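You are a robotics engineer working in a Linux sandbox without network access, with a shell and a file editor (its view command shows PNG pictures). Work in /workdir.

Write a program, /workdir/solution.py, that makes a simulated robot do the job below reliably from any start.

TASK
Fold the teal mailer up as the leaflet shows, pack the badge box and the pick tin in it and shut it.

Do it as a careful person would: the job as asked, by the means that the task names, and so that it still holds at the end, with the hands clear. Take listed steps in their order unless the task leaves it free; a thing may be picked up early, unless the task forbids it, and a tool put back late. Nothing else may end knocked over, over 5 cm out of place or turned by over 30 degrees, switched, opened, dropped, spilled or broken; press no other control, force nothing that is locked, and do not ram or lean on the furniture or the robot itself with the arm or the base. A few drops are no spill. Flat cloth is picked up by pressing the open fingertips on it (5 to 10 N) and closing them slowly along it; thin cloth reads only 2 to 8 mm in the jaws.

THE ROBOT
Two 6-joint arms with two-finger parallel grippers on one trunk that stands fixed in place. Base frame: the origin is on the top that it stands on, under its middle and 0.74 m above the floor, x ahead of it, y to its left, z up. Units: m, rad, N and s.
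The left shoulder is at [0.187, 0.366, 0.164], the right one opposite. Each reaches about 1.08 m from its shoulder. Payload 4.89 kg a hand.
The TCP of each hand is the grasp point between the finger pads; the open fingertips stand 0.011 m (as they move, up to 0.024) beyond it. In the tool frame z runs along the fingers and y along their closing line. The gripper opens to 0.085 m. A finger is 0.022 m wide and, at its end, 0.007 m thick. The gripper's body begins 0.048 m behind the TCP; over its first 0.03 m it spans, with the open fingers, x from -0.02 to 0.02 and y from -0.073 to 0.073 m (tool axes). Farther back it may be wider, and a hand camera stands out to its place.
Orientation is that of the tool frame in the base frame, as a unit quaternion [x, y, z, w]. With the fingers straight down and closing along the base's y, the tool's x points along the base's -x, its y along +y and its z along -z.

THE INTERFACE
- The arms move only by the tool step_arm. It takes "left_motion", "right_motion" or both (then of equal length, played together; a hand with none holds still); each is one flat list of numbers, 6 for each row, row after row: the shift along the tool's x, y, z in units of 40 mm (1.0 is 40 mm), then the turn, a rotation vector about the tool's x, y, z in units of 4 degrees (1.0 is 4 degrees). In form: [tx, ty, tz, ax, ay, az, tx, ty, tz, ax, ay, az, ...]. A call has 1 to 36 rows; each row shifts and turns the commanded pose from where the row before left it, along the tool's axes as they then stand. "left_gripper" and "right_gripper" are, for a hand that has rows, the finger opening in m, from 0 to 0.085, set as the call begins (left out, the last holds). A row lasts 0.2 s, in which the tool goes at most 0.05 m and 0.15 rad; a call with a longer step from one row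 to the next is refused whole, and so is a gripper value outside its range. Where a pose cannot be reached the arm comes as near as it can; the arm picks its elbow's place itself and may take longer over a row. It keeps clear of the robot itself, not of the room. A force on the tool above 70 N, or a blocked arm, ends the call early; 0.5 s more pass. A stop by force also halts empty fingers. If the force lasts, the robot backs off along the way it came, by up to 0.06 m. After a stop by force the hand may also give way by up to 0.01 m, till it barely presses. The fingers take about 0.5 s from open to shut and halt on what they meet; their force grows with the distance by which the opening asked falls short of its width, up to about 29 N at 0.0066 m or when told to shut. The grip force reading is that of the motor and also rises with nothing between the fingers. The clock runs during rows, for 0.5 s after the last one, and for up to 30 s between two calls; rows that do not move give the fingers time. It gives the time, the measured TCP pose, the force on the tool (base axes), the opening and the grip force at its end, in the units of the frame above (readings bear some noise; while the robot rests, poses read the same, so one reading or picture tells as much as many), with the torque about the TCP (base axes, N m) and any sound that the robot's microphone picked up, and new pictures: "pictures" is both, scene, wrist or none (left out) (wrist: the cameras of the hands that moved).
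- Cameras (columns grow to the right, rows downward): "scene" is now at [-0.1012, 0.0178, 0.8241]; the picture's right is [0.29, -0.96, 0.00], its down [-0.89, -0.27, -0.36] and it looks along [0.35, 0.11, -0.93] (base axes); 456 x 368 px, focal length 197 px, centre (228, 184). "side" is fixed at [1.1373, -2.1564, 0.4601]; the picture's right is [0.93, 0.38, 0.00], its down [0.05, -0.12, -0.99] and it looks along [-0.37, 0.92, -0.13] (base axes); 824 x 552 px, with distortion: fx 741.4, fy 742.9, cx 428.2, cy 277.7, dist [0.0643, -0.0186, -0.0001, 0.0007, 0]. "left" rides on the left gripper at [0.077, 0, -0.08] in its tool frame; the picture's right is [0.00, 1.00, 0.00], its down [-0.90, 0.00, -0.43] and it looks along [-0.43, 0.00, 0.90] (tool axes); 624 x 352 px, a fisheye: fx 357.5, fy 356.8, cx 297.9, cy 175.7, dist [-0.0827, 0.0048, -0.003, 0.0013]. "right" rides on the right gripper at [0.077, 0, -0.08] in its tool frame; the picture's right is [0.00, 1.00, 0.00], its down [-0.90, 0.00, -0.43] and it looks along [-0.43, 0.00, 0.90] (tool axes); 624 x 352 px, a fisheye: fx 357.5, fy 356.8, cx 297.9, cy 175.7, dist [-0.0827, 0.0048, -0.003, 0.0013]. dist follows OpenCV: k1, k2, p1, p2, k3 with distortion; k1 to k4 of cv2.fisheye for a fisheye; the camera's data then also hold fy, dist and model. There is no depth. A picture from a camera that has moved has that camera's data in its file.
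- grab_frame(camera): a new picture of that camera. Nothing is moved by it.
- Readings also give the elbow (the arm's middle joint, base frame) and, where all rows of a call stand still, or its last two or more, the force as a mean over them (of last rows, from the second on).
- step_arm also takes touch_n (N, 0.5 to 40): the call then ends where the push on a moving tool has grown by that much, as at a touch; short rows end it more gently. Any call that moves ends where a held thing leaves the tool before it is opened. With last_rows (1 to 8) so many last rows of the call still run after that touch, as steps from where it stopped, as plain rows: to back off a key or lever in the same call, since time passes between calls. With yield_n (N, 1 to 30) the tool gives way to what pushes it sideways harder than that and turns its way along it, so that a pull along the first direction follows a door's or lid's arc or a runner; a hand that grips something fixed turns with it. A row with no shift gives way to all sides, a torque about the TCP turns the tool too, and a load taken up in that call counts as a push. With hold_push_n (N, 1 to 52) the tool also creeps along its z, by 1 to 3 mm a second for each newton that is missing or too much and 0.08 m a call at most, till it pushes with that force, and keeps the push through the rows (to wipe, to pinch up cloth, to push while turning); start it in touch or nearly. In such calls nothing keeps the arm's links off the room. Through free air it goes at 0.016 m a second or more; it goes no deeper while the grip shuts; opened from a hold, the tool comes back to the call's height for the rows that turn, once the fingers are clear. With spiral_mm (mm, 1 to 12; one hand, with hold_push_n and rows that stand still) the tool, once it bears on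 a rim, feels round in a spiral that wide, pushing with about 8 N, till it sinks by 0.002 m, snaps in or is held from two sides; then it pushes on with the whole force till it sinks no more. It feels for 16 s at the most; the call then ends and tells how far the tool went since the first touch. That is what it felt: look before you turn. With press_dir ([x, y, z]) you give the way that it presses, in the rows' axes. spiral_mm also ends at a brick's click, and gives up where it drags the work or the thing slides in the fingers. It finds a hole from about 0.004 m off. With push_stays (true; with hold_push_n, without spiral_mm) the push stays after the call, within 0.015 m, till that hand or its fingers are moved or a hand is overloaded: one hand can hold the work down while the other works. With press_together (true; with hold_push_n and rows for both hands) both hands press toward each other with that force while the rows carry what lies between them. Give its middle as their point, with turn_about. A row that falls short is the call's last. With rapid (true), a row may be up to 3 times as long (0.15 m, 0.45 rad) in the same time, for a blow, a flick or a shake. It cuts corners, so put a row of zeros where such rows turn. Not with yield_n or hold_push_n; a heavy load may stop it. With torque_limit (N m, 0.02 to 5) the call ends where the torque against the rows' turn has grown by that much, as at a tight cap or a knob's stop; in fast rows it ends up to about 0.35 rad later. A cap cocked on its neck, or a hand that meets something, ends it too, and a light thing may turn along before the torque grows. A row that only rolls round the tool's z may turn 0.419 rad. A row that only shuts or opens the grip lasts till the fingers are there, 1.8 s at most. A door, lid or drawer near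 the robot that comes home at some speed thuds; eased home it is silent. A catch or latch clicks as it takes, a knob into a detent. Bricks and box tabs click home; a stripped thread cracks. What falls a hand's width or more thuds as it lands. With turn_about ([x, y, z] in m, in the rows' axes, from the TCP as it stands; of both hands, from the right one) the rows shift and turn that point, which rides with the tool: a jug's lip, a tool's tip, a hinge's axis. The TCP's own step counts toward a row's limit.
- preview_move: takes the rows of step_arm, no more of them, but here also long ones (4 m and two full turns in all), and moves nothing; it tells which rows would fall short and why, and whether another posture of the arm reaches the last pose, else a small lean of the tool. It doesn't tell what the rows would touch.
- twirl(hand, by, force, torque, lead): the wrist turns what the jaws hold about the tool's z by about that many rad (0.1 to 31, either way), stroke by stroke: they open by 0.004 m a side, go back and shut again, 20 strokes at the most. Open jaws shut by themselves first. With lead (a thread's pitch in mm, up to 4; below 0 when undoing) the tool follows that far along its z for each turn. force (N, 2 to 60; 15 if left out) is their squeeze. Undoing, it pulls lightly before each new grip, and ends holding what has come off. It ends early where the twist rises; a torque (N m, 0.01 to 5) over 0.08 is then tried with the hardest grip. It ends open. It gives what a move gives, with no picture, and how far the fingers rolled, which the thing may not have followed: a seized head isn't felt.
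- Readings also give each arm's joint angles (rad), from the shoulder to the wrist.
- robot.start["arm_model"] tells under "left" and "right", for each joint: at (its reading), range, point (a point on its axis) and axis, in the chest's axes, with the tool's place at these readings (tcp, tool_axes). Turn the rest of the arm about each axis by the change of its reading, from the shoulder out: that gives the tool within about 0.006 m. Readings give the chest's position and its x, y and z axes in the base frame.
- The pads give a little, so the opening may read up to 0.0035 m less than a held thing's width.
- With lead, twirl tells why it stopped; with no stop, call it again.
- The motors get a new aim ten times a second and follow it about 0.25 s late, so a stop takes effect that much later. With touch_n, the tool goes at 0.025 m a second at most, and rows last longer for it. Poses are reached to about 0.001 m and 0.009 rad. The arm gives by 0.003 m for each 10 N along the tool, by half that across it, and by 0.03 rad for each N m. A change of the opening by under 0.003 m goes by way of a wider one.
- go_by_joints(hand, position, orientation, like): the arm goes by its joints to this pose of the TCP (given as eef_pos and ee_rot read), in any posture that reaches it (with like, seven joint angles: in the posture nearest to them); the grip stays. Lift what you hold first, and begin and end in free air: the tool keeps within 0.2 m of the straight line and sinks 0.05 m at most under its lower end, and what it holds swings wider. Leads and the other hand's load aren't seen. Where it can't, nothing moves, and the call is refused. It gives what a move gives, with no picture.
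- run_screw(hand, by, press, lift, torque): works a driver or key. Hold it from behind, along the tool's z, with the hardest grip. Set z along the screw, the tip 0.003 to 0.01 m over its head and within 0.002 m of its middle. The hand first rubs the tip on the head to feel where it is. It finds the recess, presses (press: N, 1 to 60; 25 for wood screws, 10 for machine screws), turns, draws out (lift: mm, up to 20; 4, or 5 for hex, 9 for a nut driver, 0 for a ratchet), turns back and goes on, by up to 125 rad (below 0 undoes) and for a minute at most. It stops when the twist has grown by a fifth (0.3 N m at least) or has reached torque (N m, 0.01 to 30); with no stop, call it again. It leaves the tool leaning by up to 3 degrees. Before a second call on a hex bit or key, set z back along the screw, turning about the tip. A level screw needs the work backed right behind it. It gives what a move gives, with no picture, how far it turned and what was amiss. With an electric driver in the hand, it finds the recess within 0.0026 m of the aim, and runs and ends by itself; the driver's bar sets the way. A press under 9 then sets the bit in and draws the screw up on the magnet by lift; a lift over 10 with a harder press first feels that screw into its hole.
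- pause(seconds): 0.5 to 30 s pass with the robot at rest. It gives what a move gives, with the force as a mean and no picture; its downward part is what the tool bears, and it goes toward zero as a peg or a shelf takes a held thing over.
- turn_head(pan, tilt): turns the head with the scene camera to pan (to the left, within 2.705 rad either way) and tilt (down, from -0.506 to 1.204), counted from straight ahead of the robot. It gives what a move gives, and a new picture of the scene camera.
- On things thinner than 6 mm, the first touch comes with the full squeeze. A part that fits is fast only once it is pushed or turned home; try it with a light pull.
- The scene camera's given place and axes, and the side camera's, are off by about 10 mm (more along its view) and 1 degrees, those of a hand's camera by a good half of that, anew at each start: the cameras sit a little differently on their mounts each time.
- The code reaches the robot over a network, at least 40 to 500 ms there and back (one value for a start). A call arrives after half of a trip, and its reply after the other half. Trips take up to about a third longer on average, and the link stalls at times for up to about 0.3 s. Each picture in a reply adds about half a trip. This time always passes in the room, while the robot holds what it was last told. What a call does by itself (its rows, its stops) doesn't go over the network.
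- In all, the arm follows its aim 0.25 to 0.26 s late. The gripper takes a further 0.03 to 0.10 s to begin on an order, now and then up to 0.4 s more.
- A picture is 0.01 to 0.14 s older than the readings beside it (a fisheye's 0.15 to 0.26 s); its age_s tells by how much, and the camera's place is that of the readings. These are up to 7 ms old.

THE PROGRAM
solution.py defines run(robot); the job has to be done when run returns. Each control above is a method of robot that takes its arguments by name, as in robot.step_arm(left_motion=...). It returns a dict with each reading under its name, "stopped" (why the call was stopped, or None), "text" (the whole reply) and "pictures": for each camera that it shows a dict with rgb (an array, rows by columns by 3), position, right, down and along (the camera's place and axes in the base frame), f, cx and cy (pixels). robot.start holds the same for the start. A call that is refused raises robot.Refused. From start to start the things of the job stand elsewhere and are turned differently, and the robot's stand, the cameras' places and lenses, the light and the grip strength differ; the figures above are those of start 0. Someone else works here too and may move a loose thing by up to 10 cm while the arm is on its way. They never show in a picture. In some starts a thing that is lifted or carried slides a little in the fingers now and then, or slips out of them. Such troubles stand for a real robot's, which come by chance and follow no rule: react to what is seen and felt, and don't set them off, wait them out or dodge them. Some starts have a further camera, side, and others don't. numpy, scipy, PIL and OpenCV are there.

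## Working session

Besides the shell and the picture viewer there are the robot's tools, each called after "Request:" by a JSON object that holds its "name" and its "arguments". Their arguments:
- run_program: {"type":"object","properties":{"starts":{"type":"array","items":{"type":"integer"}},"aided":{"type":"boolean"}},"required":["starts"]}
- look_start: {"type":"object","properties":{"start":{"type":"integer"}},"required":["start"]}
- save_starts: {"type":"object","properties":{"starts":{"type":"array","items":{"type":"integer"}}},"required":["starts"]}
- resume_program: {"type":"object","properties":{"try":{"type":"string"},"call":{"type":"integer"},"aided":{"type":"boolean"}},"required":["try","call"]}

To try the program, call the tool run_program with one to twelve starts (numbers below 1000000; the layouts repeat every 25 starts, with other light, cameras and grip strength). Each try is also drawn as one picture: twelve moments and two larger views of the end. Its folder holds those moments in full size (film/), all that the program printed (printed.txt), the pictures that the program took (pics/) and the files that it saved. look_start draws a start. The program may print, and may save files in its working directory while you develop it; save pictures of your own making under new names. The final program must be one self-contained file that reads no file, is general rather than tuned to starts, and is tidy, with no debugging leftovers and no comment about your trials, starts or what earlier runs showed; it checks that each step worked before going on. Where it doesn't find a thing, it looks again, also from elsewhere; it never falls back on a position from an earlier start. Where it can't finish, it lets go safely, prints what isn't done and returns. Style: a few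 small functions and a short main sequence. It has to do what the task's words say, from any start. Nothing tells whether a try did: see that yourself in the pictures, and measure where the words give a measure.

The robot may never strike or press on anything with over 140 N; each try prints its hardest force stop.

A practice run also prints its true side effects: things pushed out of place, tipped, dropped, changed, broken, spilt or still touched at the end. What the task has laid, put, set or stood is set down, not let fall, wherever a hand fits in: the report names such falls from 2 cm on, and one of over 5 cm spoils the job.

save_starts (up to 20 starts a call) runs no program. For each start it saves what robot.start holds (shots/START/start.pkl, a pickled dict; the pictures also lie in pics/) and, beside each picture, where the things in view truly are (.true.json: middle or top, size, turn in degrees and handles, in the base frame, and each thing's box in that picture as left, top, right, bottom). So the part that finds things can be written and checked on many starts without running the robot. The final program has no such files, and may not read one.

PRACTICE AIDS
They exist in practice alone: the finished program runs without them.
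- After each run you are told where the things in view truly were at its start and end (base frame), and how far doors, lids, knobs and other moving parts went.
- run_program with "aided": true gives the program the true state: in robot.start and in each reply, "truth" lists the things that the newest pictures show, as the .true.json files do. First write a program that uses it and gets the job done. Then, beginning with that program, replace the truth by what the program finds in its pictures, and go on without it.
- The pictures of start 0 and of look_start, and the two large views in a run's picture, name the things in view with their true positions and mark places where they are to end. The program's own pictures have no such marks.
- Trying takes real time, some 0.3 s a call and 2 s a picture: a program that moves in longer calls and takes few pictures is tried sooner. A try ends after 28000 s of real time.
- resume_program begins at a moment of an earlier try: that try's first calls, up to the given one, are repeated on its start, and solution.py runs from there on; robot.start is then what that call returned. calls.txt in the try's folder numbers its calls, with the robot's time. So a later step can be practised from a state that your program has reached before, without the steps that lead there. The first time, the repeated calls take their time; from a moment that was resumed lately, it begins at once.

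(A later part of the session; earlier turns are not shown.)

```bash
cd /workdir; cat plan.py table.py
```

```text
def recipes():
    """For each step, the moves that can do it and the angles that it should leave the creases at."""
    either = lambda move: [partial(move, side=side) for side in (1, -1)]
    book = {"tuck": ([tuck_move], {"tuck": 42}),
            "back": (either(back_move), {"back": 87, "lid": 1, "tuck": 12, "back ear+": -11, "back ear-": -11}),
            "front": (either(front_move), {"front": 87, "front ear+": -11, "front ear-": -11}),
            "pack": ([partial(place_move, width=50, tilt=0, floor=3)], {}),
            "bend": (either(bend_move), {"tuck": 60}),
            "shut": (either(shut_move), {"lid": 92, "tuck": 87}),
            "reopen": (either(reopen_move), {"lid": 16}),
            "press": ([press_move], {"lid": 92, "tuck": 87})}
    for side in (1, -1):
        for wall in ("front", "back"):
            ear = f"{wall} ear{mark(side)}"
            book[ear] = [partial(ear_move, wall=wall, side=side)], {ear: 86}
        book["wall" + mark(side)] = [partial(wall_move, side=side)], square(side) | {"front": 85, "back": 85}
        book["wing" + mark(side)] = [partial(wing_move, side=side)], {"wing" + mark(side): 97}
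    return book


RECIPES = recipes()
FOOTING = [(x, y, 0) for x in (-75, 75) for y in (-45, 45)]
TILTS = (0, 20, -20, 35, -35, 50, -50)


def pending(angles, unpacked):
    """The steps that may come next, in the leaflet's order."""
    over = angles["back"] + angles["lid"]
    under = lambda least, *names: [name for name in names if angles[name] < least]
    ears = [ear for m in "+-" if angles["outer" + m] < 40 for ear in under(74, "back ear" + m, "front ear" + m)[:1]]
    return (under(28, "back") and under(25, "tuck") or under(58, "back") or under(58, "front") or ears
            or ["wall" + mark(side) for side in (1, -1) if not locked(angles, side)]
            or ["reopen"] * (angles["lid"] > 20 and over < 155) or ["pack"] * bool(unpacked)
            or over < 155 and (under(88, "wing+", "wing-") or ["bend"] * (angles["tuck"] < 42) or ["shut"])
            or ["press"] * (over < 176))


class Planner:
    """Finds where the mailer has to lie for the next steps, and how to get it there."""

    def __init__(self, arms, table, items, frame, angles):
        self.arms, self.table, self.items, self.frame, self.angles = arms, table, items, frame, angles
        self.clutter, self.points, self.moves = table.clutter(items), surface(angles), {}
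        taken = np.any([np.linalg.norm((GRID - arm.base)[..., :2], axis=-1) < 0.075 for arm in arms.values()], 0)
        taken[cells(self.clutter)] = True
        self.space = ndimage.distance_transform_edt(~taken) * CELL
        self.flat = angles["back"] < 28
        raised = surface(angles | {"back": 80} if self.flat else angles)
        self.high = raised[raised[:, 2] > 90]

    def support(self, frame, points):
        """How safely some points of the mailer lie within the table's rim."""
        return min(cv2.pointPolygonTest(self.table.rim, p[:2], True) for p in frame.point(points)) - 0.012

    def leeway(self, frame, lift=0.0):
        """Room around the mailer at a place; flat card passes under the head post unless it is to be lifted."""
        points = np.maximum(frame.point(self.points), [-9, -9, lift])
        post = clear_of(POST, POST_RADII, points[points[:, 2] > 0.008])
        high = frame.point(self.high[:None if lift or not self.flat else 0])
        swing = [np.linalg.norm(high - arm.base, axis=1).min(initial=1) - arm.offset - 0.075 for arm in self.arms.values()]
        return min(self.space[cells(points)].min() - 0.015, post + 0.005, self.support(frame, FOOTING) + 0.005, *swing)

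    def prospects(self, frame, need):
        """The steps that could follow one another with the mailer at a place, each with its move and room."""
        angles, done, tried = self.angles, {}, set()
        while self.leeway(frame, 0.06) >= need - 0.008:
            steps = [step for step in pending(angles, self.items and "pack" not in done) if step not in tried]
            if not steps or steps == ["pack"] and not any(self.picks(min(self.items), frame, need)):
                break
            makers, gives = RECIPES[steps[0]]
            key = steps[0], frozenset(done)
            self.moves[key] = self.moves.get(key) or [make(angles) for make in makers]
            tried.add(steps[0])
            for move in self.moves[key]:
                room = self.support(frame, move.rests)
                room = min(room, move.cast(self.arms, frame, self.clutter)[0]) if room > need else 0
                if room > need:
                    angles, done[steps[0]] = angles | gives, (move, room)
                    tried = {step for step in tried if not step.startswith("wall")}
                    break
        return {step: done[step] for step in done if step == "tuck" or angles["front"] >= 58 or not self.flat}

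    def trip(self, goal):
        """A move that takes the mailer to a place, or None."""
        turn, least = (goal.yaw - self.frame.yaw + 180) % 360 - 180, min(0, self.leeway(self.frame) - 0.002)
        for path in (between(self.frame, goal, by) for by in (turn, turn - 360 * np.sign(turn))):
            if min(self.leeway(place) for place in path) >= least:
                move = slide_move(self.frame, path) if self.flat else shift_move(self.frame, path, self.angles)
                if move.cast(self.arms, self.frame, self.clutter)[0] > 0.003:
                    return move
        return None

    def relocation(self, random, least):
        """A move that takes the mailer, by at least so far, to where the work can go on furthest, and that place."""
        here, worth = np.r_[self.frame.origin[:2], self.frame.yaw], {}

        def weigh(place):
            steps, way = self.prospects(Frame(*place), 0.005), (place - here) / [0.1, 0.1, 60]
            if steps and np.linalg.norm(way) > least:
                rooms = [min(room, 0.02) for _, room in steps.values()] + [min(self.leeway(Frame(*place), 0.06), 0.02)]
                worth[tuple(place)] = len(steps) + 15 * sum(rooms) - 0.3 * np.linalg.norm(way)

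        for spread in (0.6, 1, 1.5, 2):
            places = here + random.uniform(-1, 1, (6000, 3)) * np.minimum(spread * np.array([0.14, 0.14, 120]), 180)
            for place in itertools.islice((p for p in places if self.leeway(Frame(*p), 0.06) > 0), 160):
                weigh(place)
            for size in np.repeat([1, 0.6, 0.3], 20) if worth else []:
                best = sorted(worth, key=worth.get)[-3:]
                weigh(best[random.integers(len(best))] + size * random.normal(0, [0.025, 0.025, 10]))
            for place in sorted(worth, key=worth.get, reverse=True)[:60]:
                move = self.trip(Frame(*place))
                if move:
                    return move, Frame(*place)
                del worth[place]
        return None

    def beside(self, name, frame):
        """Points on everything but one item, with the mailer at a place."""
        others = {other: place for other, place in self.items.items() if other != name}
        return np.vstack([self.table.clutter(others), frame.point(self.points)])

    def picks(self, name, frame, need):
        """The hands and grips that can pick an item up with the mailer at a place."""
        (length, width, _), things = ITEMS[name], self.beside(name, frame)
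        for (span, along), tilt, hand in itertools.product([(width, X)] + [(length, Y)] * (length < 78), TILTS, HANDS):
            key = span, tilt
            self.moves[key] = self.moves.get(key) or pick_move(span, tilt, along)
            if self.moves[key].cast(self.arms, self.items[name], things, [hand])[0] > need:
                yield hand, span, tilt, along

    def transfer(self, name, floor, random):
        """A hand and its moves to take an item into the box, or first to a spot from which that can be done."""
        place, width, things = self.items[name], ITEMS[name][1], self.beside(name, self.frame)
        room = lambda move, frame, hand: move.cast(self.arms, frame, things, [hand])[0]
        upright, into = pick_move(width, 0), place_move(self.angles, width, 0, floor)
        packers = [hand for hand in HANDS if into.cast(self.arms, self.frame, self.clutter, [hand])[0] > 0]
        for hand in packers:
            if room(upright, place, hand) > 0.003:
                return hand, upright, into, self.frame
        spots = GRID[(self.space > 0.08) & (self.table.inset > 0.08)]
        spots = [Frame(*p[:2], random.uniform(0, 180)) for p in random.choice(spots, 400)]
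        spots = [spot for spot in spots if np.linalg.norm(things - spot.origin, axis=1).min() > 0.09]
        spots.sort(key=lambda spot: np.linalg.norm(spot.origin - place.origin))
        for need in (0.012, 0.005, 0):
            for hand, span, tilt, along in self.picks(name, self.frame, need):
                put = place_move({}, span, tilt, 0)
                for spot in spots:
                    laid = Frame(*spot.origin[:2], spot.yaw + 90 * along[1])
                    if room(put, spot, hand) > 0.01 and any(room(upright, laid, packer) > 0.015 for packer in packers):
                        return hand, self.moves[span, tilt], put, spot
        raise Stuck(f"no hand can bring the {name} to the box")
CELL, CORNER = 0.01, np.array([-0.4, -1.0, 0])
GRID = CORNER + CELL * np.moveaxis(np.mgrid[:140, :200, :1], 0, -1)[:, :, 0]
WOOD = (0.18, 0.31)
ITEMS = {"badge box": (92, 50, 17), "pick tin": (75, 46, 16)}


def tint(rgb):
    """Colour without brightness: how much redder than green, and greener than blue."""
    return -np.diff(np.log(rgb + 8), axis=-1)


def cells(points):
    index = np.int32(np.clip((points - CORNER) / CELL + 0.5, 0, np.array([*GRID.shape[:2], 1]) - 1))
    return index[..., 0], index[..., 1]


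def votes(views, images, points):
    """For each point, the sum of what the views show there."""
    return sum(read(image, view.project(points)) for view, image in zip(views, images))


def table_masks(views):
    """For the views of one camera, where they show bare wood, and where paper (1) or something else (-1)."""
    tints = [tint(view.rgb) for view in views]
    stand = GRID[(abs(GRID - [0.1, 0, 0]) < [0.13, 0.5, 1]).all(-1)]
    near = np.vstack([read(t, view.project(stand)) for view, t in zip(views, tints)])
    wood, bare, paper = np.median(np.vstack([WOOD, near[(abs(near - WOOD) < 0.12).all(-1)]]), 0), [], []
    for view, off in zip(views, tints - wood):
        bare.append(view.open * (abs(off) < [0.08, 0.12]).all(-1))
        pale = ((off < [-0.04, -0.13]) & (off > [-0.3, -0.45])).all(-1) & (view.rgb[..., 1] > 40)
        pale = cv2.morphologyEx(np.uint8(pale), cv2.MORPH_OPEN, np.ones((5, 5)))
        pale = cv2.morphologyEx(pale, cv2.MORPH_CLOSE, np.ones((35, 35)))
        drawn = cv2.blur(np.float32(pale & (view.teal > 0.04)) * view.open, (71, 71)) > 0.04
        worth = np.select([bare[-1] > 0, drawn & (view.rgb[..., 1] > 40), pale > 0], [-1, 1, 0.1], -0.7)
        paper.append(cv2.GaussianBlur(view.open * worth, (0, 0), 2))
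    return bare, paper


def tent(along, across):
    """Points on the leaflet, which stands like a tent (mm)."""
    x, y = np.mgrid[-210:210:along * 1j, -1:1:across * 1j].reshape(2, -1)
    return np.column_stack([x, np.interp(y, (-1, 0, 1), (-88, 40, 96)), 265 * (1 - abs(y))])


def leaflet_in(views, paper, centres):
    """Where the leaflet covers most paper in the views, given places where it may stand; or None."""
    small, points = [image[::4, ::4] for image in paper], tent(7, 7)

    def cover(place):
        outlines = [cv2.convexHull(np.int32(view.project(Frame(*place).point(points)) * 4)) for view in views]
        return sum(image[cv2.fillConvexPoly(np.zeros(image.shape, np.uint8), outline, 1, shift=4) > 0].sum()
                   for image, outline in zip(small, outlines))

    def climbed(place):
        for size in (1, 1, 1, 1, 0.5, 0.5, 0.5, 0.25, 0.25, 0.12):
            for step in np.diag([0.02, 0.02, 8]) * size:
                place = max((place, place + step, place - step), key=cover)
        return place

    if not len(centres):
        return None
    fits = lambda yaw: votes(views, paper, Frame(0, 0, yaw).point(points * 0.93) + centres[:, None]).sum(1)
    starts = sorted((np.r_[centres[fits(yaw).argmax(), :2], yaw] for yaw in range(0, 360, 15)), key=cover)
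    best = max(map(climbed, starts[-4:]), key=cover)
    return Frame(*best) if cover(best) > 400 else None


class Table:
    """The table top as both hands' views show it: its extent, the leaflet, and what else covers it."""

    def __init__(self, left, right):
        views, (bare, paper) = left + right, (a + b for a, b in zip(table_masks(left), table_masks(right)))
        wood = ndimage.binary_opening(votes(views, bare, GRID) > 0.5, iterations=2)
        card = votes(views, [view.open * (view.teal > 0.2) for view in views], GRID) > 0.1
        labels, _ = ndimage.label(ndimage.binary_closing(wood | card, iterations=2))
        corners = cv2.findNonZero(np.uint8(wood & (labels == np.bincount(labels[wood]).argmax())))
        top = cv2.fillConvexPoly(np.zeros(wood.shape, np.uint8), cv2.convexHull(corners), 1) > 0
        self.inset, self.rim, self.shown = ndimage.distance_transform_edt(top) * CELL, None, (views, bare)
        likely = top & (votes(views, paper, GRID + 0.13 * UP) > 0.1)
        self.leaflet = leaflet_in(views, paper, GRID[::3, ::3][likely[::3, ::3]])
        self.tall = self.leaflet.point(tent(13, 15)) if self.leaflet else np.zeros((0, 3))
        seen = votes(views, [view.open for view in views], GRID) > 0.9
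        self.covered = ndimage.binary_opening((self.inset > 0.025) & seen & ~wood & ~card, iterations=2)
        teal = ndimage.uniform_filter(top * votes(views, [view.open * (view.teal > 0.25) for view in views], GRID), 25)
        self.tealest = GRID[np.unravel_index(teal.argmax(), teal.shape)]

    def trace_rim(self):
        """Outline the top exactly, by where most views show wood; the cameras must be calibrated."""
        (views, bare), points = self.shown, np.vstack([GRID[self.inset > 0] + CELL * shift for shift in np.arange(-0.4, 0.5, 0.2)])
        points[:, 2] = 0
        sure = votes(views, bare, points) > 0.6 * votes(views, [view.open for view in views], points) + 0.1
        self.rim = cv2.convexHull(np.float32(points[sure, :2]))

    def forget(self, places):
        """Count the table as bare around some places."""
        for place in places:
            self.covered &= np.linalg.norm(GRID - place.origin, axis=-1) > 0.08

    def clutter(self, items):
        """Points on everything but the mailer, given where the items now lie."""
        points = [self.tall, GRID[::2, ::2][self.covered[::2, ::2]] + 0.03 * UP]
        for name, frame in items.items():
            length, width, height = ITEMS[name]
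            points.append(frame.point(np.mgrid[-0.5:0.5:5j, -0.5:0.5:3j, 1:2].reshape(3, -1).T * [length, width, height]))
        return np.vstack(points)


def item_in(view, name, table, centre, radius, floor=0):
    """Where an item lies, within a radius of a point, on something so many mm high; None unless it shows whole."""
    length, width, height = ITEMS[name]
    step, count = radius / 150, 150
    offsets = np.moveaxis(np.mgrid[-count:count + 1, -count:count + 1, :1], 0, -1)[:, :, 0]
    points = centre * [1, 1, 0] + offsets * step + UP * (floor + 0.7 * height) / 1000
    pixels = view.project(points)
    red, yellow = np.moveaxis(tint(read(view.rgb, pixels)), -1, 0)
    colour = (yellow > 0.65) & (red < 0.4) if name == "badge box" else (red > 0.62) & (yellow > -0.12)
    colour = ndimage.binary_closing(colour & (table.inset[cells(points)] > 0), iterations=int(0.005 / step) + 1)
    labels, _ = ndimage.label(colour)
    for number in 1 + np.flatnonzero(np.bincount(labels.ravel())[1:] * step ** 2 > 0.4e-6 * length * width):
        (row, column), size, angle = cv2.minAreaRect(np.float32(np.argwhere(labels == number)))
        extra = np.sort(size)[::-1] * step * 1000 - [length, width]
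        if (extra > -8).all() and (extra < 22).all() and view.sees(pixels[labels == number]).mean() > 0.7:
            return Frame(*centre[:2] + (np.array([row, column]) - count) * step, angle + 90 * (size[0] < size[1]))
    return None
```

```bash
cd /workdir; cat eyes.py; echo ------; cat dev.py; echo -----; cat solution.py; echo ----; cat lab.py; echo ----; cat tmp/p1.py; echo ---; cat ed.py
```

```text
CAMERA, GAZE = np.array([0.077, 0, -0.08]), unit([-0.32, 0, 0.95])


def viewpoint(target, azimuth, lean, distance):
    """The pose in which a hand's camera sees a point from a side, clear of the fingers."""
    side = heading(X, azimuth, Y)
    R = attitude(side, lean * side)
    return target - R @ (distance * GAZE + CAMERA), R


class View:
    """A hand camera's picture. fix corrects the camera's place (mm) and axes (degrees); links hide parts of it."""

    def __init__(self, picture, fix, links, radii):
        self.picture, self.fix = picture, fix
        self.rgb = cv2.GaussianBlur(picture["rgb"].astype(np.float32), (0, 0), 0.7)
        red, green, blue = cv2.split(self.rgb)
        self.greener = green - red
        self.teal = np.clip((green - red - np.maximum(0, blue - green)) / (green + 10), -0.2, 0.7)
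        hidden, (eye, axes) = np.zeros(red.shape, np.uint8), self.camera()
        for (a, b), radius in zip(links, radii):
            line = np.linspace(a, b, int(np.linalg.norm(b - a) / radius * 3) + 2)
            for pixel, way in zip(self.project(line), line - eye):
                if way @ axes[:, 2] > max(radius, 0.4 * np.linalg.norm(way)):
                    size = picture["f"] * (radius + 0.004) / np.linalg.norm(way)
                    cv2.circle(hidden, np.int32(pixel).tolist(), int(1.1 * size) + 2, 1, -1)
        self.open = np.float32(1 - hidden)
        self.card = (np.float32(self.teal > 0.25) - 0.5) * self.open

    def camera(self):
        axes = np.column_stack([self.picture[key] for key in ("right", "down", "along")])
        return self.picture["position"] + axes @ self.fix[:3] / 1000, axes @ turned(self.fix[3:], 1)

    def project(self, points):
        lens, (eye, axes) = self.picture, self.camera()
        q = (points - eye) @ axes
        off = np.hypot(q[..., :1], q[..., 1:2]) + 1e-12
        angle = np.minimum(np.arctan2(off, q[..., 2:]), 1.25)
        scale = angle * np.polyval([*lens["dist"][3::-1], 1], angle ** 2) / off
        return q[..., :2] * scale * [lens["f"], lens["fy"]] + [lens["cx"], lens["cy"]]

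    def sees(self, pixels):
        return read(self.open, pixels) > 0.99


def read(image, pixels):
    """Values of an image at any array of pixel places."""
    channels = image[None] if image.ndim == 2 else np.moveaxis(image, -1, 0)
    values = [ndimage.map_coordinates(c, [pixels[..., 1], pixels[..., 0]], order=1) for c in channels]
    return values[0] if image.ndim == 2 else np.stack(values, -1)


def chart():
    """A map of the flat blank with each panel's number, in half millimetres, and points along the panels' edges."""
    numbers, edges = np.full((1200, 1200), -1, np.int16), []
    for number, (*_, outline) in enumerate(PANELS.values()):
        corners = np.array(outline, np.float32)
        cv2.fillPoly(numbers, [np.int32(corners[:, ::-1] * 32 + 9600)], number, shift=4)
        for a, b in zip(corners, np.roll(corners, -1, 0)):
            count = int(np.linalg.norm(b - a) / 7 + 0.5)
            out = np.sign(cv2.contourArea(corners, True)) * unit([b[1] - a[1], a[0] - b[0]])
            edges += [(number, *(a + (b - a) * (i + 0.5) / count), *out) for i in range(count)]
    edges = np.array(edges)
    beyond = np.int32((edges[:, 1:3] + 0.9 * edges[:, 3:]) * 2 + 600.5)
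    return numbers, np.int32(edges[:, 0]), edges[:, 1:3], edges[:, 3:], numbers[tuple(beyond.T)] < 0


NUMBERS, EDGE_PANEL, EDGE_POINT, EDGE_OUT, EDGE_CUT = chart()


class Shape:
    """The mailer as it lies and is folded, for comparing with pictures."""

    def __init__(self, frame, angles):
        self.frame, self.angles = frame, angles
        R, t = (np.array(v) for v in zip(*placed(angles).values()))
        self.R, self.t = frame.R @ R, frame.point(t)

    def faces(self, eye):
        """The origins of those faces of the panels that are turned to the eye."""
        return self.t + 0.0015 * self.R[:, :, 2] * np.sign(dot(eye - self.t, self.R[:, :, 2]))[:, None]

    def edges(self, eye):
        return self.faces(eye)[EDGE_PANEL] + np.einsum("nij,nj->ni", self.R[EDGE_PANEL, :, :2], EDGE_POINT) / 1000

    def depths(self, eye, points):
        """How far from the eye the ray to each point meets each panel."""
        start = np.einsum("pi,pij->pj", eye - self.faces(eye), self.R)[:, None]
        rays = unit(points - eye) @ self.R
        far = -start[..., 2] / (rays[..., 2] + 1e-12)
        cell = np.int32(np.clip((start + far[..., None] * rays)[..., :2] * 2000 + 600.5, 0, 1199))
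        return np.where((NUMBERS[cell[..., 0], cell[..., 1]] == np.arange(len(PANELS))[:, None]) & (far > 0), far, 9)

    def outline(self, view):
        """The edge points at which teal should end in a view: their numbers, pixels and outward directions,
        and for a bare cut edge in front of more card, how many pixels further out teal should be back."""
        eye, R = view.camera()[0], self.R[EDGE_PANEL, :, :2]
        points, out = self.edges(eye), np.einsum("nij,nj->ni", R, EDGE_OUT)
        ray, far = unit(points - eye), np.linalg.norm(points - eye, axis=1)
        side = unit(np.cross(ray, np.einsum("nij,nj->ni", R, EDGE_OUT[:, ::-1] * [-1, 1])))
        pixel = far / view.picture["f"]
        side *= (pixel * np.sign(dot(side, out)))[:, None]
        within, beyond = self.depths(eye, points - 2.5 * side), self.depths(eye, points + 2 * side).min(0)
        cut, pixels = -0.003 * dot(ray, out) / pixel, view.project(points)
        cut_shows = EDGE_CUT & (cut > 1.5) & (beyond > far)
        shown = np.flatnonzero((within.argmin(0) == EDGE_PANEL) & (within.min(0) < 9)
                               & ((beyond == 9) | cut_shows) & view.sees(pixels))
        resumes = np.where(beyond < 9, cut + 2.5, -1.5)
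        return shown, pixels[shown], unit(view.project(points + side) - pixels + 1e-9)[shown], resumes[shown]

    def matches(self, view, reach):
        """For each outline point, how many pixels further out teal really ends, and how clearly (0 to 1)."""
        shown, pixels, out, resumes = self.outline(view)
        steps = np.arange(-reach - 1.5, reach + 1.6, 0.5)
        line = pixels[:, None] + steps[:, None] * out[:, None]
        teal, greener = read(view.teal, line), read(view.greener, line)
        drop = np.maximum(teal[:, :-6] - teal[:, 6:], 0) * (teal[:, :-6] > 0.2) * view.sees(line[:, 6:])
        drop *= read(view.teal, line[:, 3:-3] + (resumes[:, None] * out)[:, None]) > 0.2
        best = (drop * (1 - 0.5 * (steps[3:-3] / reach) ** 2)).argmax(1)
        weight = np.maximum(greener[:, :-6] - greener[:, 6:], 1e-3) ** 3 * (abs(np.arange(drop.shape[1]) - best[:, None]) <= 4)
        offset = weight @ steps[3:-3] / weight.sum(1)
        clear = np.clip((drop[np.arange(len(best)), best] - 0.12) / 0.18, 0, 1)
        telling = (resumes < 0) | (clear > 0)
        return tuple(values[telling] for values in (shown, pixels + offset[:, None] * out, out, clear))

    def agreement(self, views, reach=1.5):
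        """For each outline point in the views, whether teal ends there."""
        return np.concatenate([self.matches(view, reach)[3] for view in views])

    def cover(self, view):
        """Half of how many more teal pixels than others the shape covers in a view."""
        inside = np.zeros(view.card.shape, np.uint8)
        for R, t, (*_, outline) in zip(self.R, self.t, PANELS.values()):
            cv2.fillPoly(inside, [np.int32(16 * view.project(t + outline @ R[:, :2].T / 1000))], 1, shift=4)
        return view.card[inside > 0].sum()

    def score(self, views):
        return (self.agreement(views) - 0.5).sum() + sum(map(self.cover, views)) / 25

    def shows_in(self, views, share, reach=1.5):
        agreement = self.agreement(views, reach)
        return len(agreement) > 30 and agreement.mean() > share

    def stays_in(self, views):
        """Whether the views show the mailer where this shape has it."""
        new = self.refined(views, unsure(self.angles))
        corners = [(x, y, 0) for x in (-83, 83) for y in (-52, 52)]
        return new.shows_in(views, 0.45, 5) and np.abs(new.frame.point(corners) - self.frame.point(corners)).max() < 0.0055

    def refined(self, views, creases=(), fix=np.zeros(0), reaches=(12, 8, 5, 3, 3, 2)):
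        """The nearest shape whose edges lie on those in the views; a camera's fix is adjusted in place."""
        def shape(x):
            fix[:] = x[3 + len(creases):]
            return Shape(Frame(x[0] / 1000, x[1] / 1000, x[2]), self.angles | dict(zip(creases, x[3:].tolist())))

        def misses(x):
            new = shape(x)
            return np.concatenate([dot(view.project(new.edges(view.camera()[0])[shown]) - goal, out)
                                   for view, (shown, goal, out, _) in zip(views, found)])

        x = np.r_[self.frame.origin[:2] * 1000, self.frame.yaw, [self.angles.get(name, 0) for name in creases], fix]
        prior = np.r_[x[:len(x) - len(fix)], 0 * fix]
        firm = np.r_[[30] * 3, [4] * len(creases), np.resize([3] * 3 + [0.3] * 3, len(fix))] ** -2.0
        for reach in reaches:
            found = [shape(x).matches(view, reach) for view in views]
            clear, miss, step = np.concatenate([f[3] for f in found]), misses(x), 0 * x
            slope = np.column_stack([misses(x + d) - miss for d in np.eye(len(x)) * 0.02]) / 0.02
            for spread in np.linspace(reach / 2, max(reach / 4, 0.7), 5):
                weighted = slope.T * clear / (1 + ((miss + slope @ step) / spread) ** 2) ** 2
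                step = -np.linalg.solve(weighted @ slope + np.diag(firm), weighted @ miss + firm * (x - prior))
            x = x + step
        return shape(x)

    def scanned(self, views, crease):
        """The best shape among those that have a crease at any angle where it can rest."""
        upright = crease in ("front", "back") and self.angles[crease] > 58
        least, cost = (46, 0.2) if upright else (-11 if "ear" in crease else 1, 0.03)
        most = 184 - round(self.angles["back"]) if crease == "lid" else 112 if crease[:-1] in ("inner", "wing") else 100
        shapes = (Shape(self.frame, self.angles | {crease: a}) for a in range(least, most, 3))
        return max(shapes, key=lambda new: new.score(views) - cost * abs(new.angles[crease] - self.angles[crease]))

    def evidence(self, views, panel):
        """How many points on a panel's edges the views bear out."""
        found = [self.matches(view, 1.5) for view in views]
        return sum(clear[EDGE_PANEL[shown] == list(PANELS).index(panel)].sum() for shown, _, _, clear in found)

    def sought(self, views, shifts, turns):
        """The shape moved to where it covers most teal, among so many shifts (m) and turns (degrees)."""
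        points, best = surface(self.angles)[::2], (-np.inf, None)
        middle = self.frame.point(points.mean(0) * [1, 1, 0])
        shifts = np.array(list(itertools.product(shifts, shifts, [0])))
        images = [cv2.GaussianBlur(view.card, (0, 0), 3) for view in views]
        for yaw in self.frame.yaw + turns:
            spun = Frame(0, 0, yaw).point(points)
            origins = middle - spun.mean(0) * [1, 1, 0] + shifts
            cover = sum(read(image, view.project(spun + origins[:, None])).sum(1) for view, image in zip(views, images))
            if cover.max() > best[0]:
                best = cover.max(), Frame(*origins[cover.argmax(), :2], yaw)
        return Shape(best[1], self.angles)

    def fitted(self, views, changed):
        """The shape that the views show, given one near it and the creases that may stand anywhere."""
        walls, fits = [name for name in ("front", "back") if name in unsure(self.angles) and name not in changed], []
        for shape in (self, self.refined(views)):
            for crease in (*walls, *changed):
                shape = shape.scanned(views, crease)
            fits.append(shape.refined(views, unsure(shape.angles, changed), reaches=(8, 5, 3, 3, 2)))
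        return max(fits, key=lambda new: new.score(views))
------
exec(open('/workdir/lab.py').read())
import os,re,glob,traceback
TN={'front wall':'front','back wall':'back','lid':'lid','tuck flap':'tuck'}
for _w,_m in(('left','-'),('right','+')):
    for _a,_b in(('front ear','front ear'),('back ear','back ear'),('outer wall','outer'),('wall top','top'),('inner wall','inner'),('lid wing','wing')): TN[f'{_w} {_a}']=_b+_m
SH={n:{'front':'F','back':'B','front ear':'eF','back ear':'eB','outer':'o','top':'t','inner':'i','wing':'w'}.get(n.rstrip('+-'),n.rstrip('+-'))+n[len(n.rstrip('+-')):] for n in CREASES}
def angles(T):
    A={TN[t['name'][12:]]:t['now'] for t in T if 'moves' in t and t['name'][12:] in TN}; l=thing(T,'teal mailer lid'); f='back' not in A and l and fit_truth(T)
    if f: p=f.local(np.array(l['pivot'])); A['back']=float(np.degrees(np.arctan2(p[2]-1.5,p[1]-52.5)))
    return A
def thing(T,n): return next((t for t in T if t['name']==n),None)
def fit_truth(T):
    A=[];B=[];ys=[]; PIV={'front':(0,-52.5),'back':(0,52.5),'outer-':(-83,0),'outer+':(83,0)}
    for t in {t['name']:t for t in T}.values():
        n=TN.get(t['name'][12:]) if 'moves' in t else None
        if t['name']=='teal mailer': A.append((0,0));B.append(t['centre'][:2]); ys.append((t['yaw'],0.7))
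        elif n in PIV: A.append(PIV[n]);B.append(t['pivot'][:2])
        if n in('outer+','outer-'): ys.append((np.degrees(np.arctan2(t['axis'][1],t['axis'][0]))+(90 if n=='outer+' else -90),1.5))
    if not ys: return None
    A=np.array(A)/1000;B=np.array(B); a=A-A.mean(0); q=B-B.mean(0)
    if len(A)>2: ys.append((np.degrees(np.arctan2((a[:,0]*q[:,1]-a[:,1]*q[:,0]).sum(),(a*q).sum())),1.))
    yaw=np.degrees(np.angle(sum(w*np.exp(1j*np.radians(y)) for y,w in ys)))
    return Frame(*(B.mean(0)-turned(UP,yaw)[:2,:2]@A.mean(0)),yaw)
def ang(A): return ' '.join(f'{SH[k]}={A[k]:.0f}' for k in CREASES if abs(A.get(k,0))>2.5 and A[k]!=90)+''.join(f' L{mark(s)}' for s in(1,-1) if A.get('top'+mark(s))==90)
def errs(sh,T,tol=3):
    f=fit_truth(T); A=angles(T)
    if f is None: return ''
    return 'err'+fv(np.r_[f.local(sh.frame.origin)[:2],(sh.frame.yaw-f.yaw+180)%360-180],1)+''.join(f' {SH[k]}{sh.angles[k]:.0f}/{v:.0f}' for k,v in A.items() if abs(v-sh.angles[k])>(tol if k in loose(sh.angles) else 12))
def pack_shape(s): return s and (xyy(s.frame),dict(s.angles))
def unpack_shape(p): return p and Shape(Frame(*p[0]),dict(p[1]))
def unpack_views(L): return [View(dict(v['pic'],rgb=cv2.imdecode(v['png'],1)),v['fix'],v['links'],v['radii']) for v in L]
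_View=View
class View(_View):
    def __init__(s,picture,fix,links,radii): _View.__init__(s,picture,fix,links,radii); s.args=links,radii
class Spy:
    def __init__(s,r,n=0): s.r=r; s.n=n; s.truth=[]; s.log=open('log.txt','a',buffering=1); s.start=r.start; s.Refused=r.Refused; s.t=0
    def __getattr__(s,name):
        f=getattr(s.r,name)
        def g(**k):
            s.n+=1; r=f(**k); s.truth=r.get('truth') or []; s.t=r.get('time_s',s.t)
            m=re.search('heard:.*',r['text'])
            if m: print('   ',m.group(0)[:80],file=s.log); re.search('thud|crack',m.group(0)) and print('SOUND',m.group(0)[:60])
            if 'short' in r['text'] or 'posture' in r['text']: print('    text:',[l for l in r['text'].split('\n') if 'short' in l or 'posture' in l][0][:200],file=s.log)
            if r.get('stopped') and 'as was asked' not in r['stopped']: print('    stopped:',r['stopped'][:150],file=s.log)
            return r
        return g
class D(Job):
    TRUTH=False; STOP=None; k=0; prev={}; line=''
    def say(s,*a): print(*a,file=s.robot.log)
    def note(s,*a): s.line+=' '+' '.join(map(str,a)); s.say(*a)
    def flush(s): print(s.line.strip(),flush=True); s.line=''
    def view(s,hand):
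        v=Job.view(s,hand); v.truth=s.robot.truth; v.hand=hand; s.recent.append(v); return v
    def dump(s,tag,views=None,**k):
        views=s.recent if views is None else views; s.k+=1
        pickle.dump(dict(views=[dict(pic={a:b for a,b in v.picture.items() if a!='rgb'},png=cv2.imencode('.png',v.picture['rgb'])[1],fix=v.fix.copy(),links=v.args[0],radii=v.args[1],hand=v.hand) for v in views],truth=sum((v.truth for v in views),[]),shape=pack_shape(s.shape),**k),open(f'v{s.robot.n:04d}_{s.k:02d}{tag}.pkl','wb')); s.recent=[]
    def survey(s):
        try: Job.survey(s)
        finally:
            T=sum((v.truth for v in s.recent),[]); n=len(s.recent); s.dump('survey')
            if s.table: s.note('survey',n,ff(s.shape.frame),errs(s.shape,T),'leaflet',s.table.leaflet and ff(s.table.leaflet),*[k[:5]+ff(f) for k,f in s.items.items()],'pan',*[fv(np.degrees(a.range[0])) for a in s.arms.values()])
    def calibrate(s):
        try: Job.calibrate(s)
        finally:
            V=s.recent[-8:]; s.note('| cal',len(s.recent),errs(s.shape,sum((v.truth for v in V),[])),fv([100*s.shape.agreement([v]).mean() for v in V])); s.say(fv(s.fix,2)); s.dump('calib'); s.flush()
    def measure(s,views,guesses,changed):
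        t=time.process_time(); ok=Job.measure(s,views,guesses,changed); T=sum((v.truth for v in views),[])
        s.note('->' if ok else 'NOFIT',f'{100*s.shape.agreement(views).mean():.0f}%',fv([s.shape.evidence(views,c) for c in changed]),errs(s.shape,T)); s.say(f'  fit {time.process_time()-t:.1f}s true',ang(angles(T)))
        s.dump('look',views[-2:],earlier=len(views)-2,guesses=[pack_shape(g) for g in guesses],changed=list(changed))
        if s.TRUTH and fit_truth(T):
            A=s.shape.angles|{k:float(v)+1e-3 for k,v in angles(T).items()}
            for d in(1,-1):
                if s.tabs[d]>=2 and A['outer'+mark(d)]>80: A|=square(d)
            s.shape=Shape(fit_truth(T),A); return True
        return ok
    def steady(s,views):
        ok=Job.steady(s,views); T=sum((v.truth for v in views),[]); s.dump('hover',views,ok=ok)
        if not ok: s.note('MOVED?',errs(s.shape,T))
        return ok or s.TRUTH
    def perform(s,move):
        c=move.cast(s.arms,s.shape.frame,s.table.clutter(s.items)); s.plan=c[2] or []
        s.note(c[1] and c[1][0]+f'{c[0]*1000:.0f}'); s.say('  plan',c[2] and move.plans.index(c[2]),move.holds and c[3] and (fv(c[3][0]),fv(c[3][1][:,0],1),fv(-c[3][1][:2,2],2))); Job.perform(s,move)
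    def play(s,h,st,frame):
        try: Job.play(s,h,st,frame)
        finally:
            r=s.last; T=s.robot.truth; A=angles(T); ch={k:v for k,v in A.items() if abs(v-s.prev.get(k,0))>1.9}; s.prev=s.prev|ch; p,R=s.pose(h); m=thing(T,'teal mailer')
            mv=np.r_[s.shape.frame.local(np.array(m['centre']))[:2],(m['yaw']-s.shape.frame.yaw+180)%360-180,m['tilt']] if m else np.zeros(4)
            s.say(' ',s.robot.n,s.plan.index(st) if st in s.plan else '-',h[0]+'!'*bool(r.get('stopped')),fv(frame.local(p+R[:,2]*reach(r[h+'_finger_gap']))),f"g{r[h+'_finger_gap']*1000:.0f}",'F'+fv(frame.R.T@s.force(h)),' '.join(f'{SH[k]}={v:.0f}' for k,v in sorted(ch.items())),f'H{s.force(opposite(h))[2]:.0f}/{1000*s.pose(opposite(h))[0][2]:.0f}' if s.force(opposite(h))[2]>5 else '','M'+fv(mv) if abs(mv).max()>1.5 else '')
    def recover(s,why):
        s.note(f'[{str(why)[:110]}]')
        import contextlib
        with contextlib.redirect_stdout(None): Job.recover(s,why)
    def carry(s,name,hand,pick,put,goal):
        s.plan=[]; s.note(name[:5],hand[0],ff(s.items[name]),'to','box' if goal is s.shape.frame else ff(goal)); Job.carry(s,name,hand,pick,put,goal)
    def pack(s,planner):
        s.recent=[]; views=s.recent
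        try: Job.pack(s,planner)
        finally:
            s.dump('pack',views); s.note('packed',len(s.packed),*[n[:5]+fv(np.r_[s.shape.frame.local(np.array(t['centre'])),(t['yaw']-s.shape.frame.yaw+90)%180-90,t.get('tilt',0)]) for n in ITEMS if (t:=thing(sum((v.truth for v in views[::-1]),[]),n))])
    def save(s):
        t=dict(s.table.__dict__); t['leaflet']=t['shown']=None
        pickle.dump(dict(table=t,fix=s.fix,shape=pack_shape(s.shape),items={k:xyy(f) for k,f in s.items.items()},range={h:a.range for h,a in s.arms.items()},model=s.model,**{k:getattr(s,k) for k in KEEP}),open(f'state{s.robot.n:04d}.pkl','wb'))
    def load(s,d):
        s.table=Table.__new__(Table); s.table.__dict__.update(d['table']); s.fix[:]=d['fix']; s.shape=unpack_shape(d['shape']); s.items={k:Frame(*v) for k,v in d['items'].items()}
        for h,a in s.arms.items(): a.range=d['range'][h]
        for k in KEEP: k in d and setattr(s,k,d[k])
    def advance(s):
        s.save(); n=s.robot.n; s.say('=== call',n); t=time.process_time(); s.recent=[]; step='?'
        if s.STOP and s.STOP(s): raise SystemExit
        try: Job.advance(s); step=s.done[-1]
        finally: s.line=f"{n} {SH.get(step,step)}"+s.line+(' '+ff(s.shape.frame) if step=='slide' else ' '+ang({k:s.shape.angles[k] for k in RECIPES[step][1]}) if step in RECIPES else ''); s.say(f'  now {ff(s.shape.frame)} {ang(s.shape.angles)} t={s.robot.t:.0f} cpu={time.process_time()-t:.0f}'); s.flush()
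KEEP=('packed','tabs','gap','aim','last','clicks','done','setbacks')
def dev_run(robot,resume=None,**opts):
    t0=time.time(); d=None; n=0
    if resume: n=resume[1]; d=pickle.load(open(glob.glob(f'/workdir/runs/{resume[0]}/state{n:04d}.pkl')[0],'rb'))
    spy=Spy(robot,n)
    if d: spy.start=d['last']|{'arm_model':d['model']}
    j=D(spy); j.model=spy.start['arm_model']; j.recent=[]; j.__dict__.update(opts)
    if d: j.load(d); j.survey=j.calibrate=lambda:None
    try: j.run()
    except SystemExit: pass
    except Exception: j.flush(); print(traceback.format_exc()[-900:])
    j.line and j.flush(); print('real',round(time.time()-t0),'sim',round(spy.t),'calls',spy.n)
-----
import os
os.environ.update(OMP_NUM_THREADS='1',OPENBLAS_NUM_THREADS='1')
exec(open('/workdir/dev.py').read())
def run(robot): dev_run(robot)
----
import itertools, cv2, time, pickle
from scipy import ndimage
from functools import partial
from contextlib import suppress
for _f in('kin','rig','model','moves','eyes','table','plan','job'): exec(compile(open(f'/workdir/{_f}.py').read(),_f+'.py','exec'))
np.set_printoptions(precision=3,suppress=True,linewidth=200)
_st=pickle.load(open('/workdir/shots/4/start.pkl','rb'))
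ARMS={h:Arm(_st['arm_model'][h],np.array(_st['chest position'])) for h in HANDS}
FLAT=dict.fromkeys(CREASES,0)
def fv(v,k=0): return '('+' '.join(f'{x:.{k}f}' for x in v)+')'
def xyy(f): return (*f.origin[:2],f.yaw)
def ff(f): return f'({f.origin[0]:.3f} {f.origin[1]:.3f} {(f.yaw+180)%360-180:.0f})'
def why(move,frame,plans=None):
    for h in HANDS:
        for i,(p,R,gap) in enumerate(move.keys):
            if plans and i not in plans: continue
            A=ARMS[h]; q=A.joints(frame.point(p*1000),frame.R@R); L=capsules(A,q,gap); card=move.standing
            lim=np.minimum(q-A.range[:,0],A.range[:,1]-q); low=(L[...,2].min(-1)-LINK_RADII)[:,BULKY].min(-1); cd=clear_of(L[:,3:8],LINK_RADII[3:8],frame.point(card[card[:,2]>70]))
            print(h,i,'nan',np.isnan(q).any(1).sum(),'lim',np.degrees(np.nanmin(lim,0)).round(),'jump',np.degrees(np.nanmax(abs(np.diff(q,axis=0)))).round(),'post %.0f own %.0f low %.0f@%d card %.0f'%(1000*np.nanmin(apart(L[:,2:],LINK_RADII[2:],POST,POST_RADII)),1000*np.nanmin(apart(L[:,6:],LINK_RADII[6:],L[:,:3],LINK_RADII[:3])),1000*np.nanmin(low),np.nanargmin(low),1000*np.nanmin(cd)))
EARS=FLAT|{'front':75,'back':75,'lid':3,'tuck':12}|{w+' ear'+m:86 for w in('front','back') for m in'+-'}
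def pairs(move,frame,top=3):
    out=[]
    for h in HANDS:
        o=ARMS[opposite(h)]; p,R=move.holds.tcp; qo=o.joints(frame.point(p*1000),frame.R@R); Lo=capsules(o,qo,0); fo=freedom(o,qo,Lo)
        for i,(p,R,gap) in enumerate(move.keys):
            A=ARMS[h]; q=A.joints(frame.point(p*1000),frame.R@R); L=capsules(A,q,gap)
            if freedom(A,q,L).min()<0: continue
            for j in np.flatnonzero(fo>0):
                d=apart(L[:,2:],LINK_RADII[2:],Lo[j,2:],LINK_RADII[2:]); k=d.argmin()
                c=min(((apart(L[k,a:a+1],LINK_RADII[a:a+1],Lo[j,b:b+1],LINK_RADII[b:b+1]),a,b) for a in range(2,13) for b in range(2,13)))
                out.append((round(1000*d.min()),h,i,'key',k,fv(p[k]*1000),'caps',c[1:],'hold',fv(move.holds.poses[j][0]),fv(move.holds.poses[j][1][:,0],1),fv(-move.holds.poses[j][1][:2,2],2),round(1000*fo[j])))
    for o in sorted(out,reverse=True)[:top]: print(*o)
----
exec(open('/workdir/dev.py').read())
import sys
def planner(f):
    d=pickle.load(open(f,'rb')); t=Table.__new__(Table); t.__dict__.update(d['table'])
    arms={h:Arm(d['model'][h],np.array(_st['chest position'])) for h in HANDS}
    for h,a in arms.items(): a.range=d['range'][h]
    S=unpack_shape(d['shape']); return Planner(arms,t,{k:Frame(*v) for k,v in d['items'].items()},S.frame,S.angles),d
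if __name__=='__main__':
  for f in sys.argv[1:]:
    P,d=planner(f); print(f,ff(P.frame),ang(P.angles),d['setbacks'],pending(P.angles,P.items),'leeway',P.leeway(P.frame),P.leeway(P.frame,0.06))
    print(P.prospects(P.frame,0.0015))
    m=RECIPES[pending(P.angles,P.items)[0]][0][0](P.angles); print(len(m.holds.poses),m.cast(P.arms,P.frame,P.clutter)[:2]); why(m,P.frame); pairs(m,P.frame)
---
def sub(f,*pairs):
    s=open(f).read()
    for a,b in zip(pairs[::2],pairs[1::2]):
        assert s.count(a)==1,(f,a,s.count(a))
        s=s.replace(a,b)
    open(f,'w').write(s)
```

```bash
cd /workdir; cat mock.py; for s in 3117 3109 3105 3111; do echo == $s; grep -n -i -E "break|not done|fell short|Traceback|Error" runs/086_start$s/printed.txt | cut -c1-260 | head -20; done
```

```text
# kinematic stand-in for the robot and perfect eyes, to test planning offline:  python mock.py 0 1 2 ...
exec(open('/workdir/lab.py').read())
import copy,sys,traceback,contextlib
LAY=pickle.load(open('/workdir/tmp/layouts.pkl','rb'))
class Mock:
    class Refused(Exception): pass
    def __init__(s,n=4):
        s.start=pickle.load(open(f'/workdir/shots/{n}/start.pkl','rb')); s.r=dict(s.start); s.t=0
    def pause(s,seconds): s.t+=seconds; return s.r
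    def step_arm(s,**k):
        r=dict(s.r); r['stopped']=None; r['text']='heard: click, click' if k.get('hold_push_n')==35 else ''
        for h in HANDS:
            if h+'_motion' not in k: continue
            p=np.array(r[h+'_eef_pos']); R=Rotation.from_quat(r[h+'_ee_rot']).as_matrix()
            rows=np.reshape(k[h+'_motion'],(-1,6))
            for row in rows: p=p+R@row[:3]*0.04; R=R@Rotation.from_rotvec(row[3:]*np.radians(4)).as_matrix()
            r[h+'_eef_pos']=p; r[h+'_ee_rot']=Rotation.from_matrix(R).as_quat(); r[h+'_finger_gap']=k[h+'_gripper']; r[h+'_force']=[0,0,0]; r[h+'_elbow']=ARMS[h].chain(ARMS[h].joints(p,R))[0][3]
            s.t+=0.2*len(rows)+0.6
        if k.get('touch_n')==3: r['stopped']='touch'
        s.r=r; return r
TABLES=pickle.load(open('/workdir/tmp/tables.pkl','rb'))
def fake_table(n):
    t=Table.__new__(Table); t.__dict__.update(TABLES[n]); return t
def item_in(view,name,table,centre,radius,floor=0): return view.items.get(name)
Shape.stays_in=lambda s,v:True; Shape.evidence=lambda s,v,n:99
class J(Job):
    def survey(s):
        T=LAY[s.n][1]; s.table=fake_table(s.n); fr=lambda t:Frame(*t['centre'][:2],t['yaw'])
        s.shape=Shape(fr(T['teal mailer']),dict(FLAT)); s.items={k:fr(T[k]) for k in ITEMS}; s.fence(s.table.tall)
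    def calibrate(s):
        for azimuth, lean in ((45, -15), (135, 10), (90, -15), (0, 10))*s.looks:
            s.watch_from((azimuth, azimuth + 180),s.shape.frame.point((0, 50, 0)) + 0.08 * heading(X, azimuth + 6 * lean, Y), lean, 0.45)
    def view(s,h): return s
    def watch(s,*a): return Job.watch(s,*a) if s.looks else [s]
    def arrange(s,goals):
        t=time.process_time()
        try: Job.arrange(s,goals)
        except Stuck: s.log.append('@'+traceback.extract_stack()[-3].name); c=copy.copy(s); c.__dict__={k:v for k,v in s.__dict__.items() if not callable(v)}; pickle.dump((c,goals),open(f'/workdir/tmp/stuck{s.n}.pkl','wb')); raise
        t=time.process_time()-t
        if t>5: s.log.append(f'[route {t:.0f}s]')
    def measure(s,views,guesses,changed):
        g=guesses[-1]; d=s.random.normal(0,1,3)*([0.004,0.004,1] if g.frame is not guesses[0].frame else [0.002,0.002,0.7]); A=dict(g.angles)
        if any('ear' in c for c in changed): A[changed[0].split()[0]]=75
        if A['lid']==16: A['lid']=3
        if A['lid']==92 and 'shut' not in s.done: A|={'lid':36,'tuck':68}
        s.shape=Shape(Frame(*(np.array(xyy(g.frame))+d)),A); return True
    def holds(s,h): return True
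    def carry(s,name,hand,pick,put,goal):
        Job.carry(s,name,hand,pick,put,goal); s.items[name]=goal if abs(pick.plans[0][0].poses[0][1][1,0])<0.1 else Frame(*goal.origin[:2],goal.yaw+90); s.log.append(f'{name[:5]}:{hand[0]}'+('' if goal is s.shape.frame else ff(goal)))
    def recover(s,why):
        s.log.append(f'[STUCK {why}]')
        if sum('STUCK' in l for l in s.log)>1: raise Stuck('twice')
        with contextlib.redirect_stdout(None): Job.recover(s,'')
    def perform(s,move):
        c=move.cast(s.arms,s.shape.frame,s.table.clutter(s.items)); s.log.append(f'{c[1][0]}{c[0]*1000:.0f}'); Job.perform(s,move)
def one(n,looks=1,seed=0):
    j=J(Mock(n)); j.n=n; j.log=[]; j.looks=looks; j.random=np.random.default_rng(seed); t0=time.process_time(); done=j.done
    try:
        j.survey(); j.log.append(ff(j.shape.frame)); j.calibrate()
        while pending(j.shape.angles,j.items) and len(done)<30:
            t=time.process_time(); j.advance(); t=time.process_time()-t
            j.log.append((done[-1].replace('front ear','eF').replace('back ear','eB') if done[-1]!='slide' else 'SLIDE'+ff(j.shape.frame))+(f'<{t:.0f}s>' if t>12 else '')+',')
        end='OK' if len(done)<30 else 'LOOP'
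    except Stuck as e: end=f'FAIL {e} pending {pending(j.shape.angles,j.items)}'
    except Exception: end=traceback.format_exc()[-600:]
    print(n,end,f'slides {done.count("slide")} robot {j.robot.t:.0f} cpu {time.process_time()-t0:.0f} |',' '.join(j.log),flush=True); return j
if __name__=='__main__' and len(sys.argv)>1:
    for n in sys.argv[2:]: one(int(n),int(sys.argv[1]))
== 3117
17:527 pack pick  r (0.114 0.282 7) to (0.230 0.220 5) [the right hand stopped: fell short] -> 96% () err(-0.0 0.9 -0.1) packed 1 badge(3 -6 12 0 0) pick (289 59 8 88 0)
18:549 pack pick  r (0.114 0.282 6) to (0.230 0.240 36) [the right hand stopped: fell short] -> 96% () err(-0.3 0.9 -0.3) packed 1 badge(3 -6 12 0 0) pick (289 60 8 88 0)
20:590 pack pick  r (0.114 0.282 6) to (0.140 -0.120 144) [the right hand stopped: fell short] -> 95% () err(0.2 0.7 -0.3) packed 1 badge(3 -7 12 1 0) pick (205 144 8 -72 0)
21:611 pack pick  r (0.114 0.282 7) to (0.090 -0.120 180) [the right hand stopped: fell short] -> 93% () err(0.1 0.0 -0.2) tuck13/10 packed 1 badge(3 -6 12 1 0) pick (205 144 8 -72 0)
23:651 pack pick  r (0.110 0.281 6) to (0.230 0.190 22) [the right hand stopped: fell short] -> 97% () err(-0.1 1.3 -0.3) packed 1 badge(5 -8 12 0 0) pick (281 46 8 -89 0)
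24:673 pack pick  r (0.113 0.281 7) to (0.190 0.190 3) [the right hand stopped: fell short] -> 95% () err(0.0 1.1 -0.3) packed 1 badge(4 -8 12 0 0) pick (281 46 8 -89 0)
27:Not done: pack and what follows.
== 3109
18:531 pack pick  l (0.184 0.345 78) to (0.140 0.210 10) [the left hand stopped: fell short] -> 96% () err(-1.1 1.0 -0.2) packed 1 badge(3 -9 12 0 0) pick (389 -21 8 -22 0)
19:563 pack pick  l (0.183 0.346 78) to (0.120 0.200 32) [the left hand stopped: fell short] -> 96% () err(-0.9 1.1 -0.1) packed 1 badge(3 -9 12 0 0) pick (389 -21 8 -22 0)
21:610 pack pick  l (0.183 0.347 79) to (0.110 0.240 23) [the left hand stopped: fell short] -> 96% () err(-0.2 0.8 -0.4) packed 1 badge(2 -9 12 0 0) pick (344 -85 8 -26 0)
== 3105
14:Not done: pack and what follows.
== 3111
11:Traceback (most recent call last):
25:ValueError: cannot convert float NaN to integer
```

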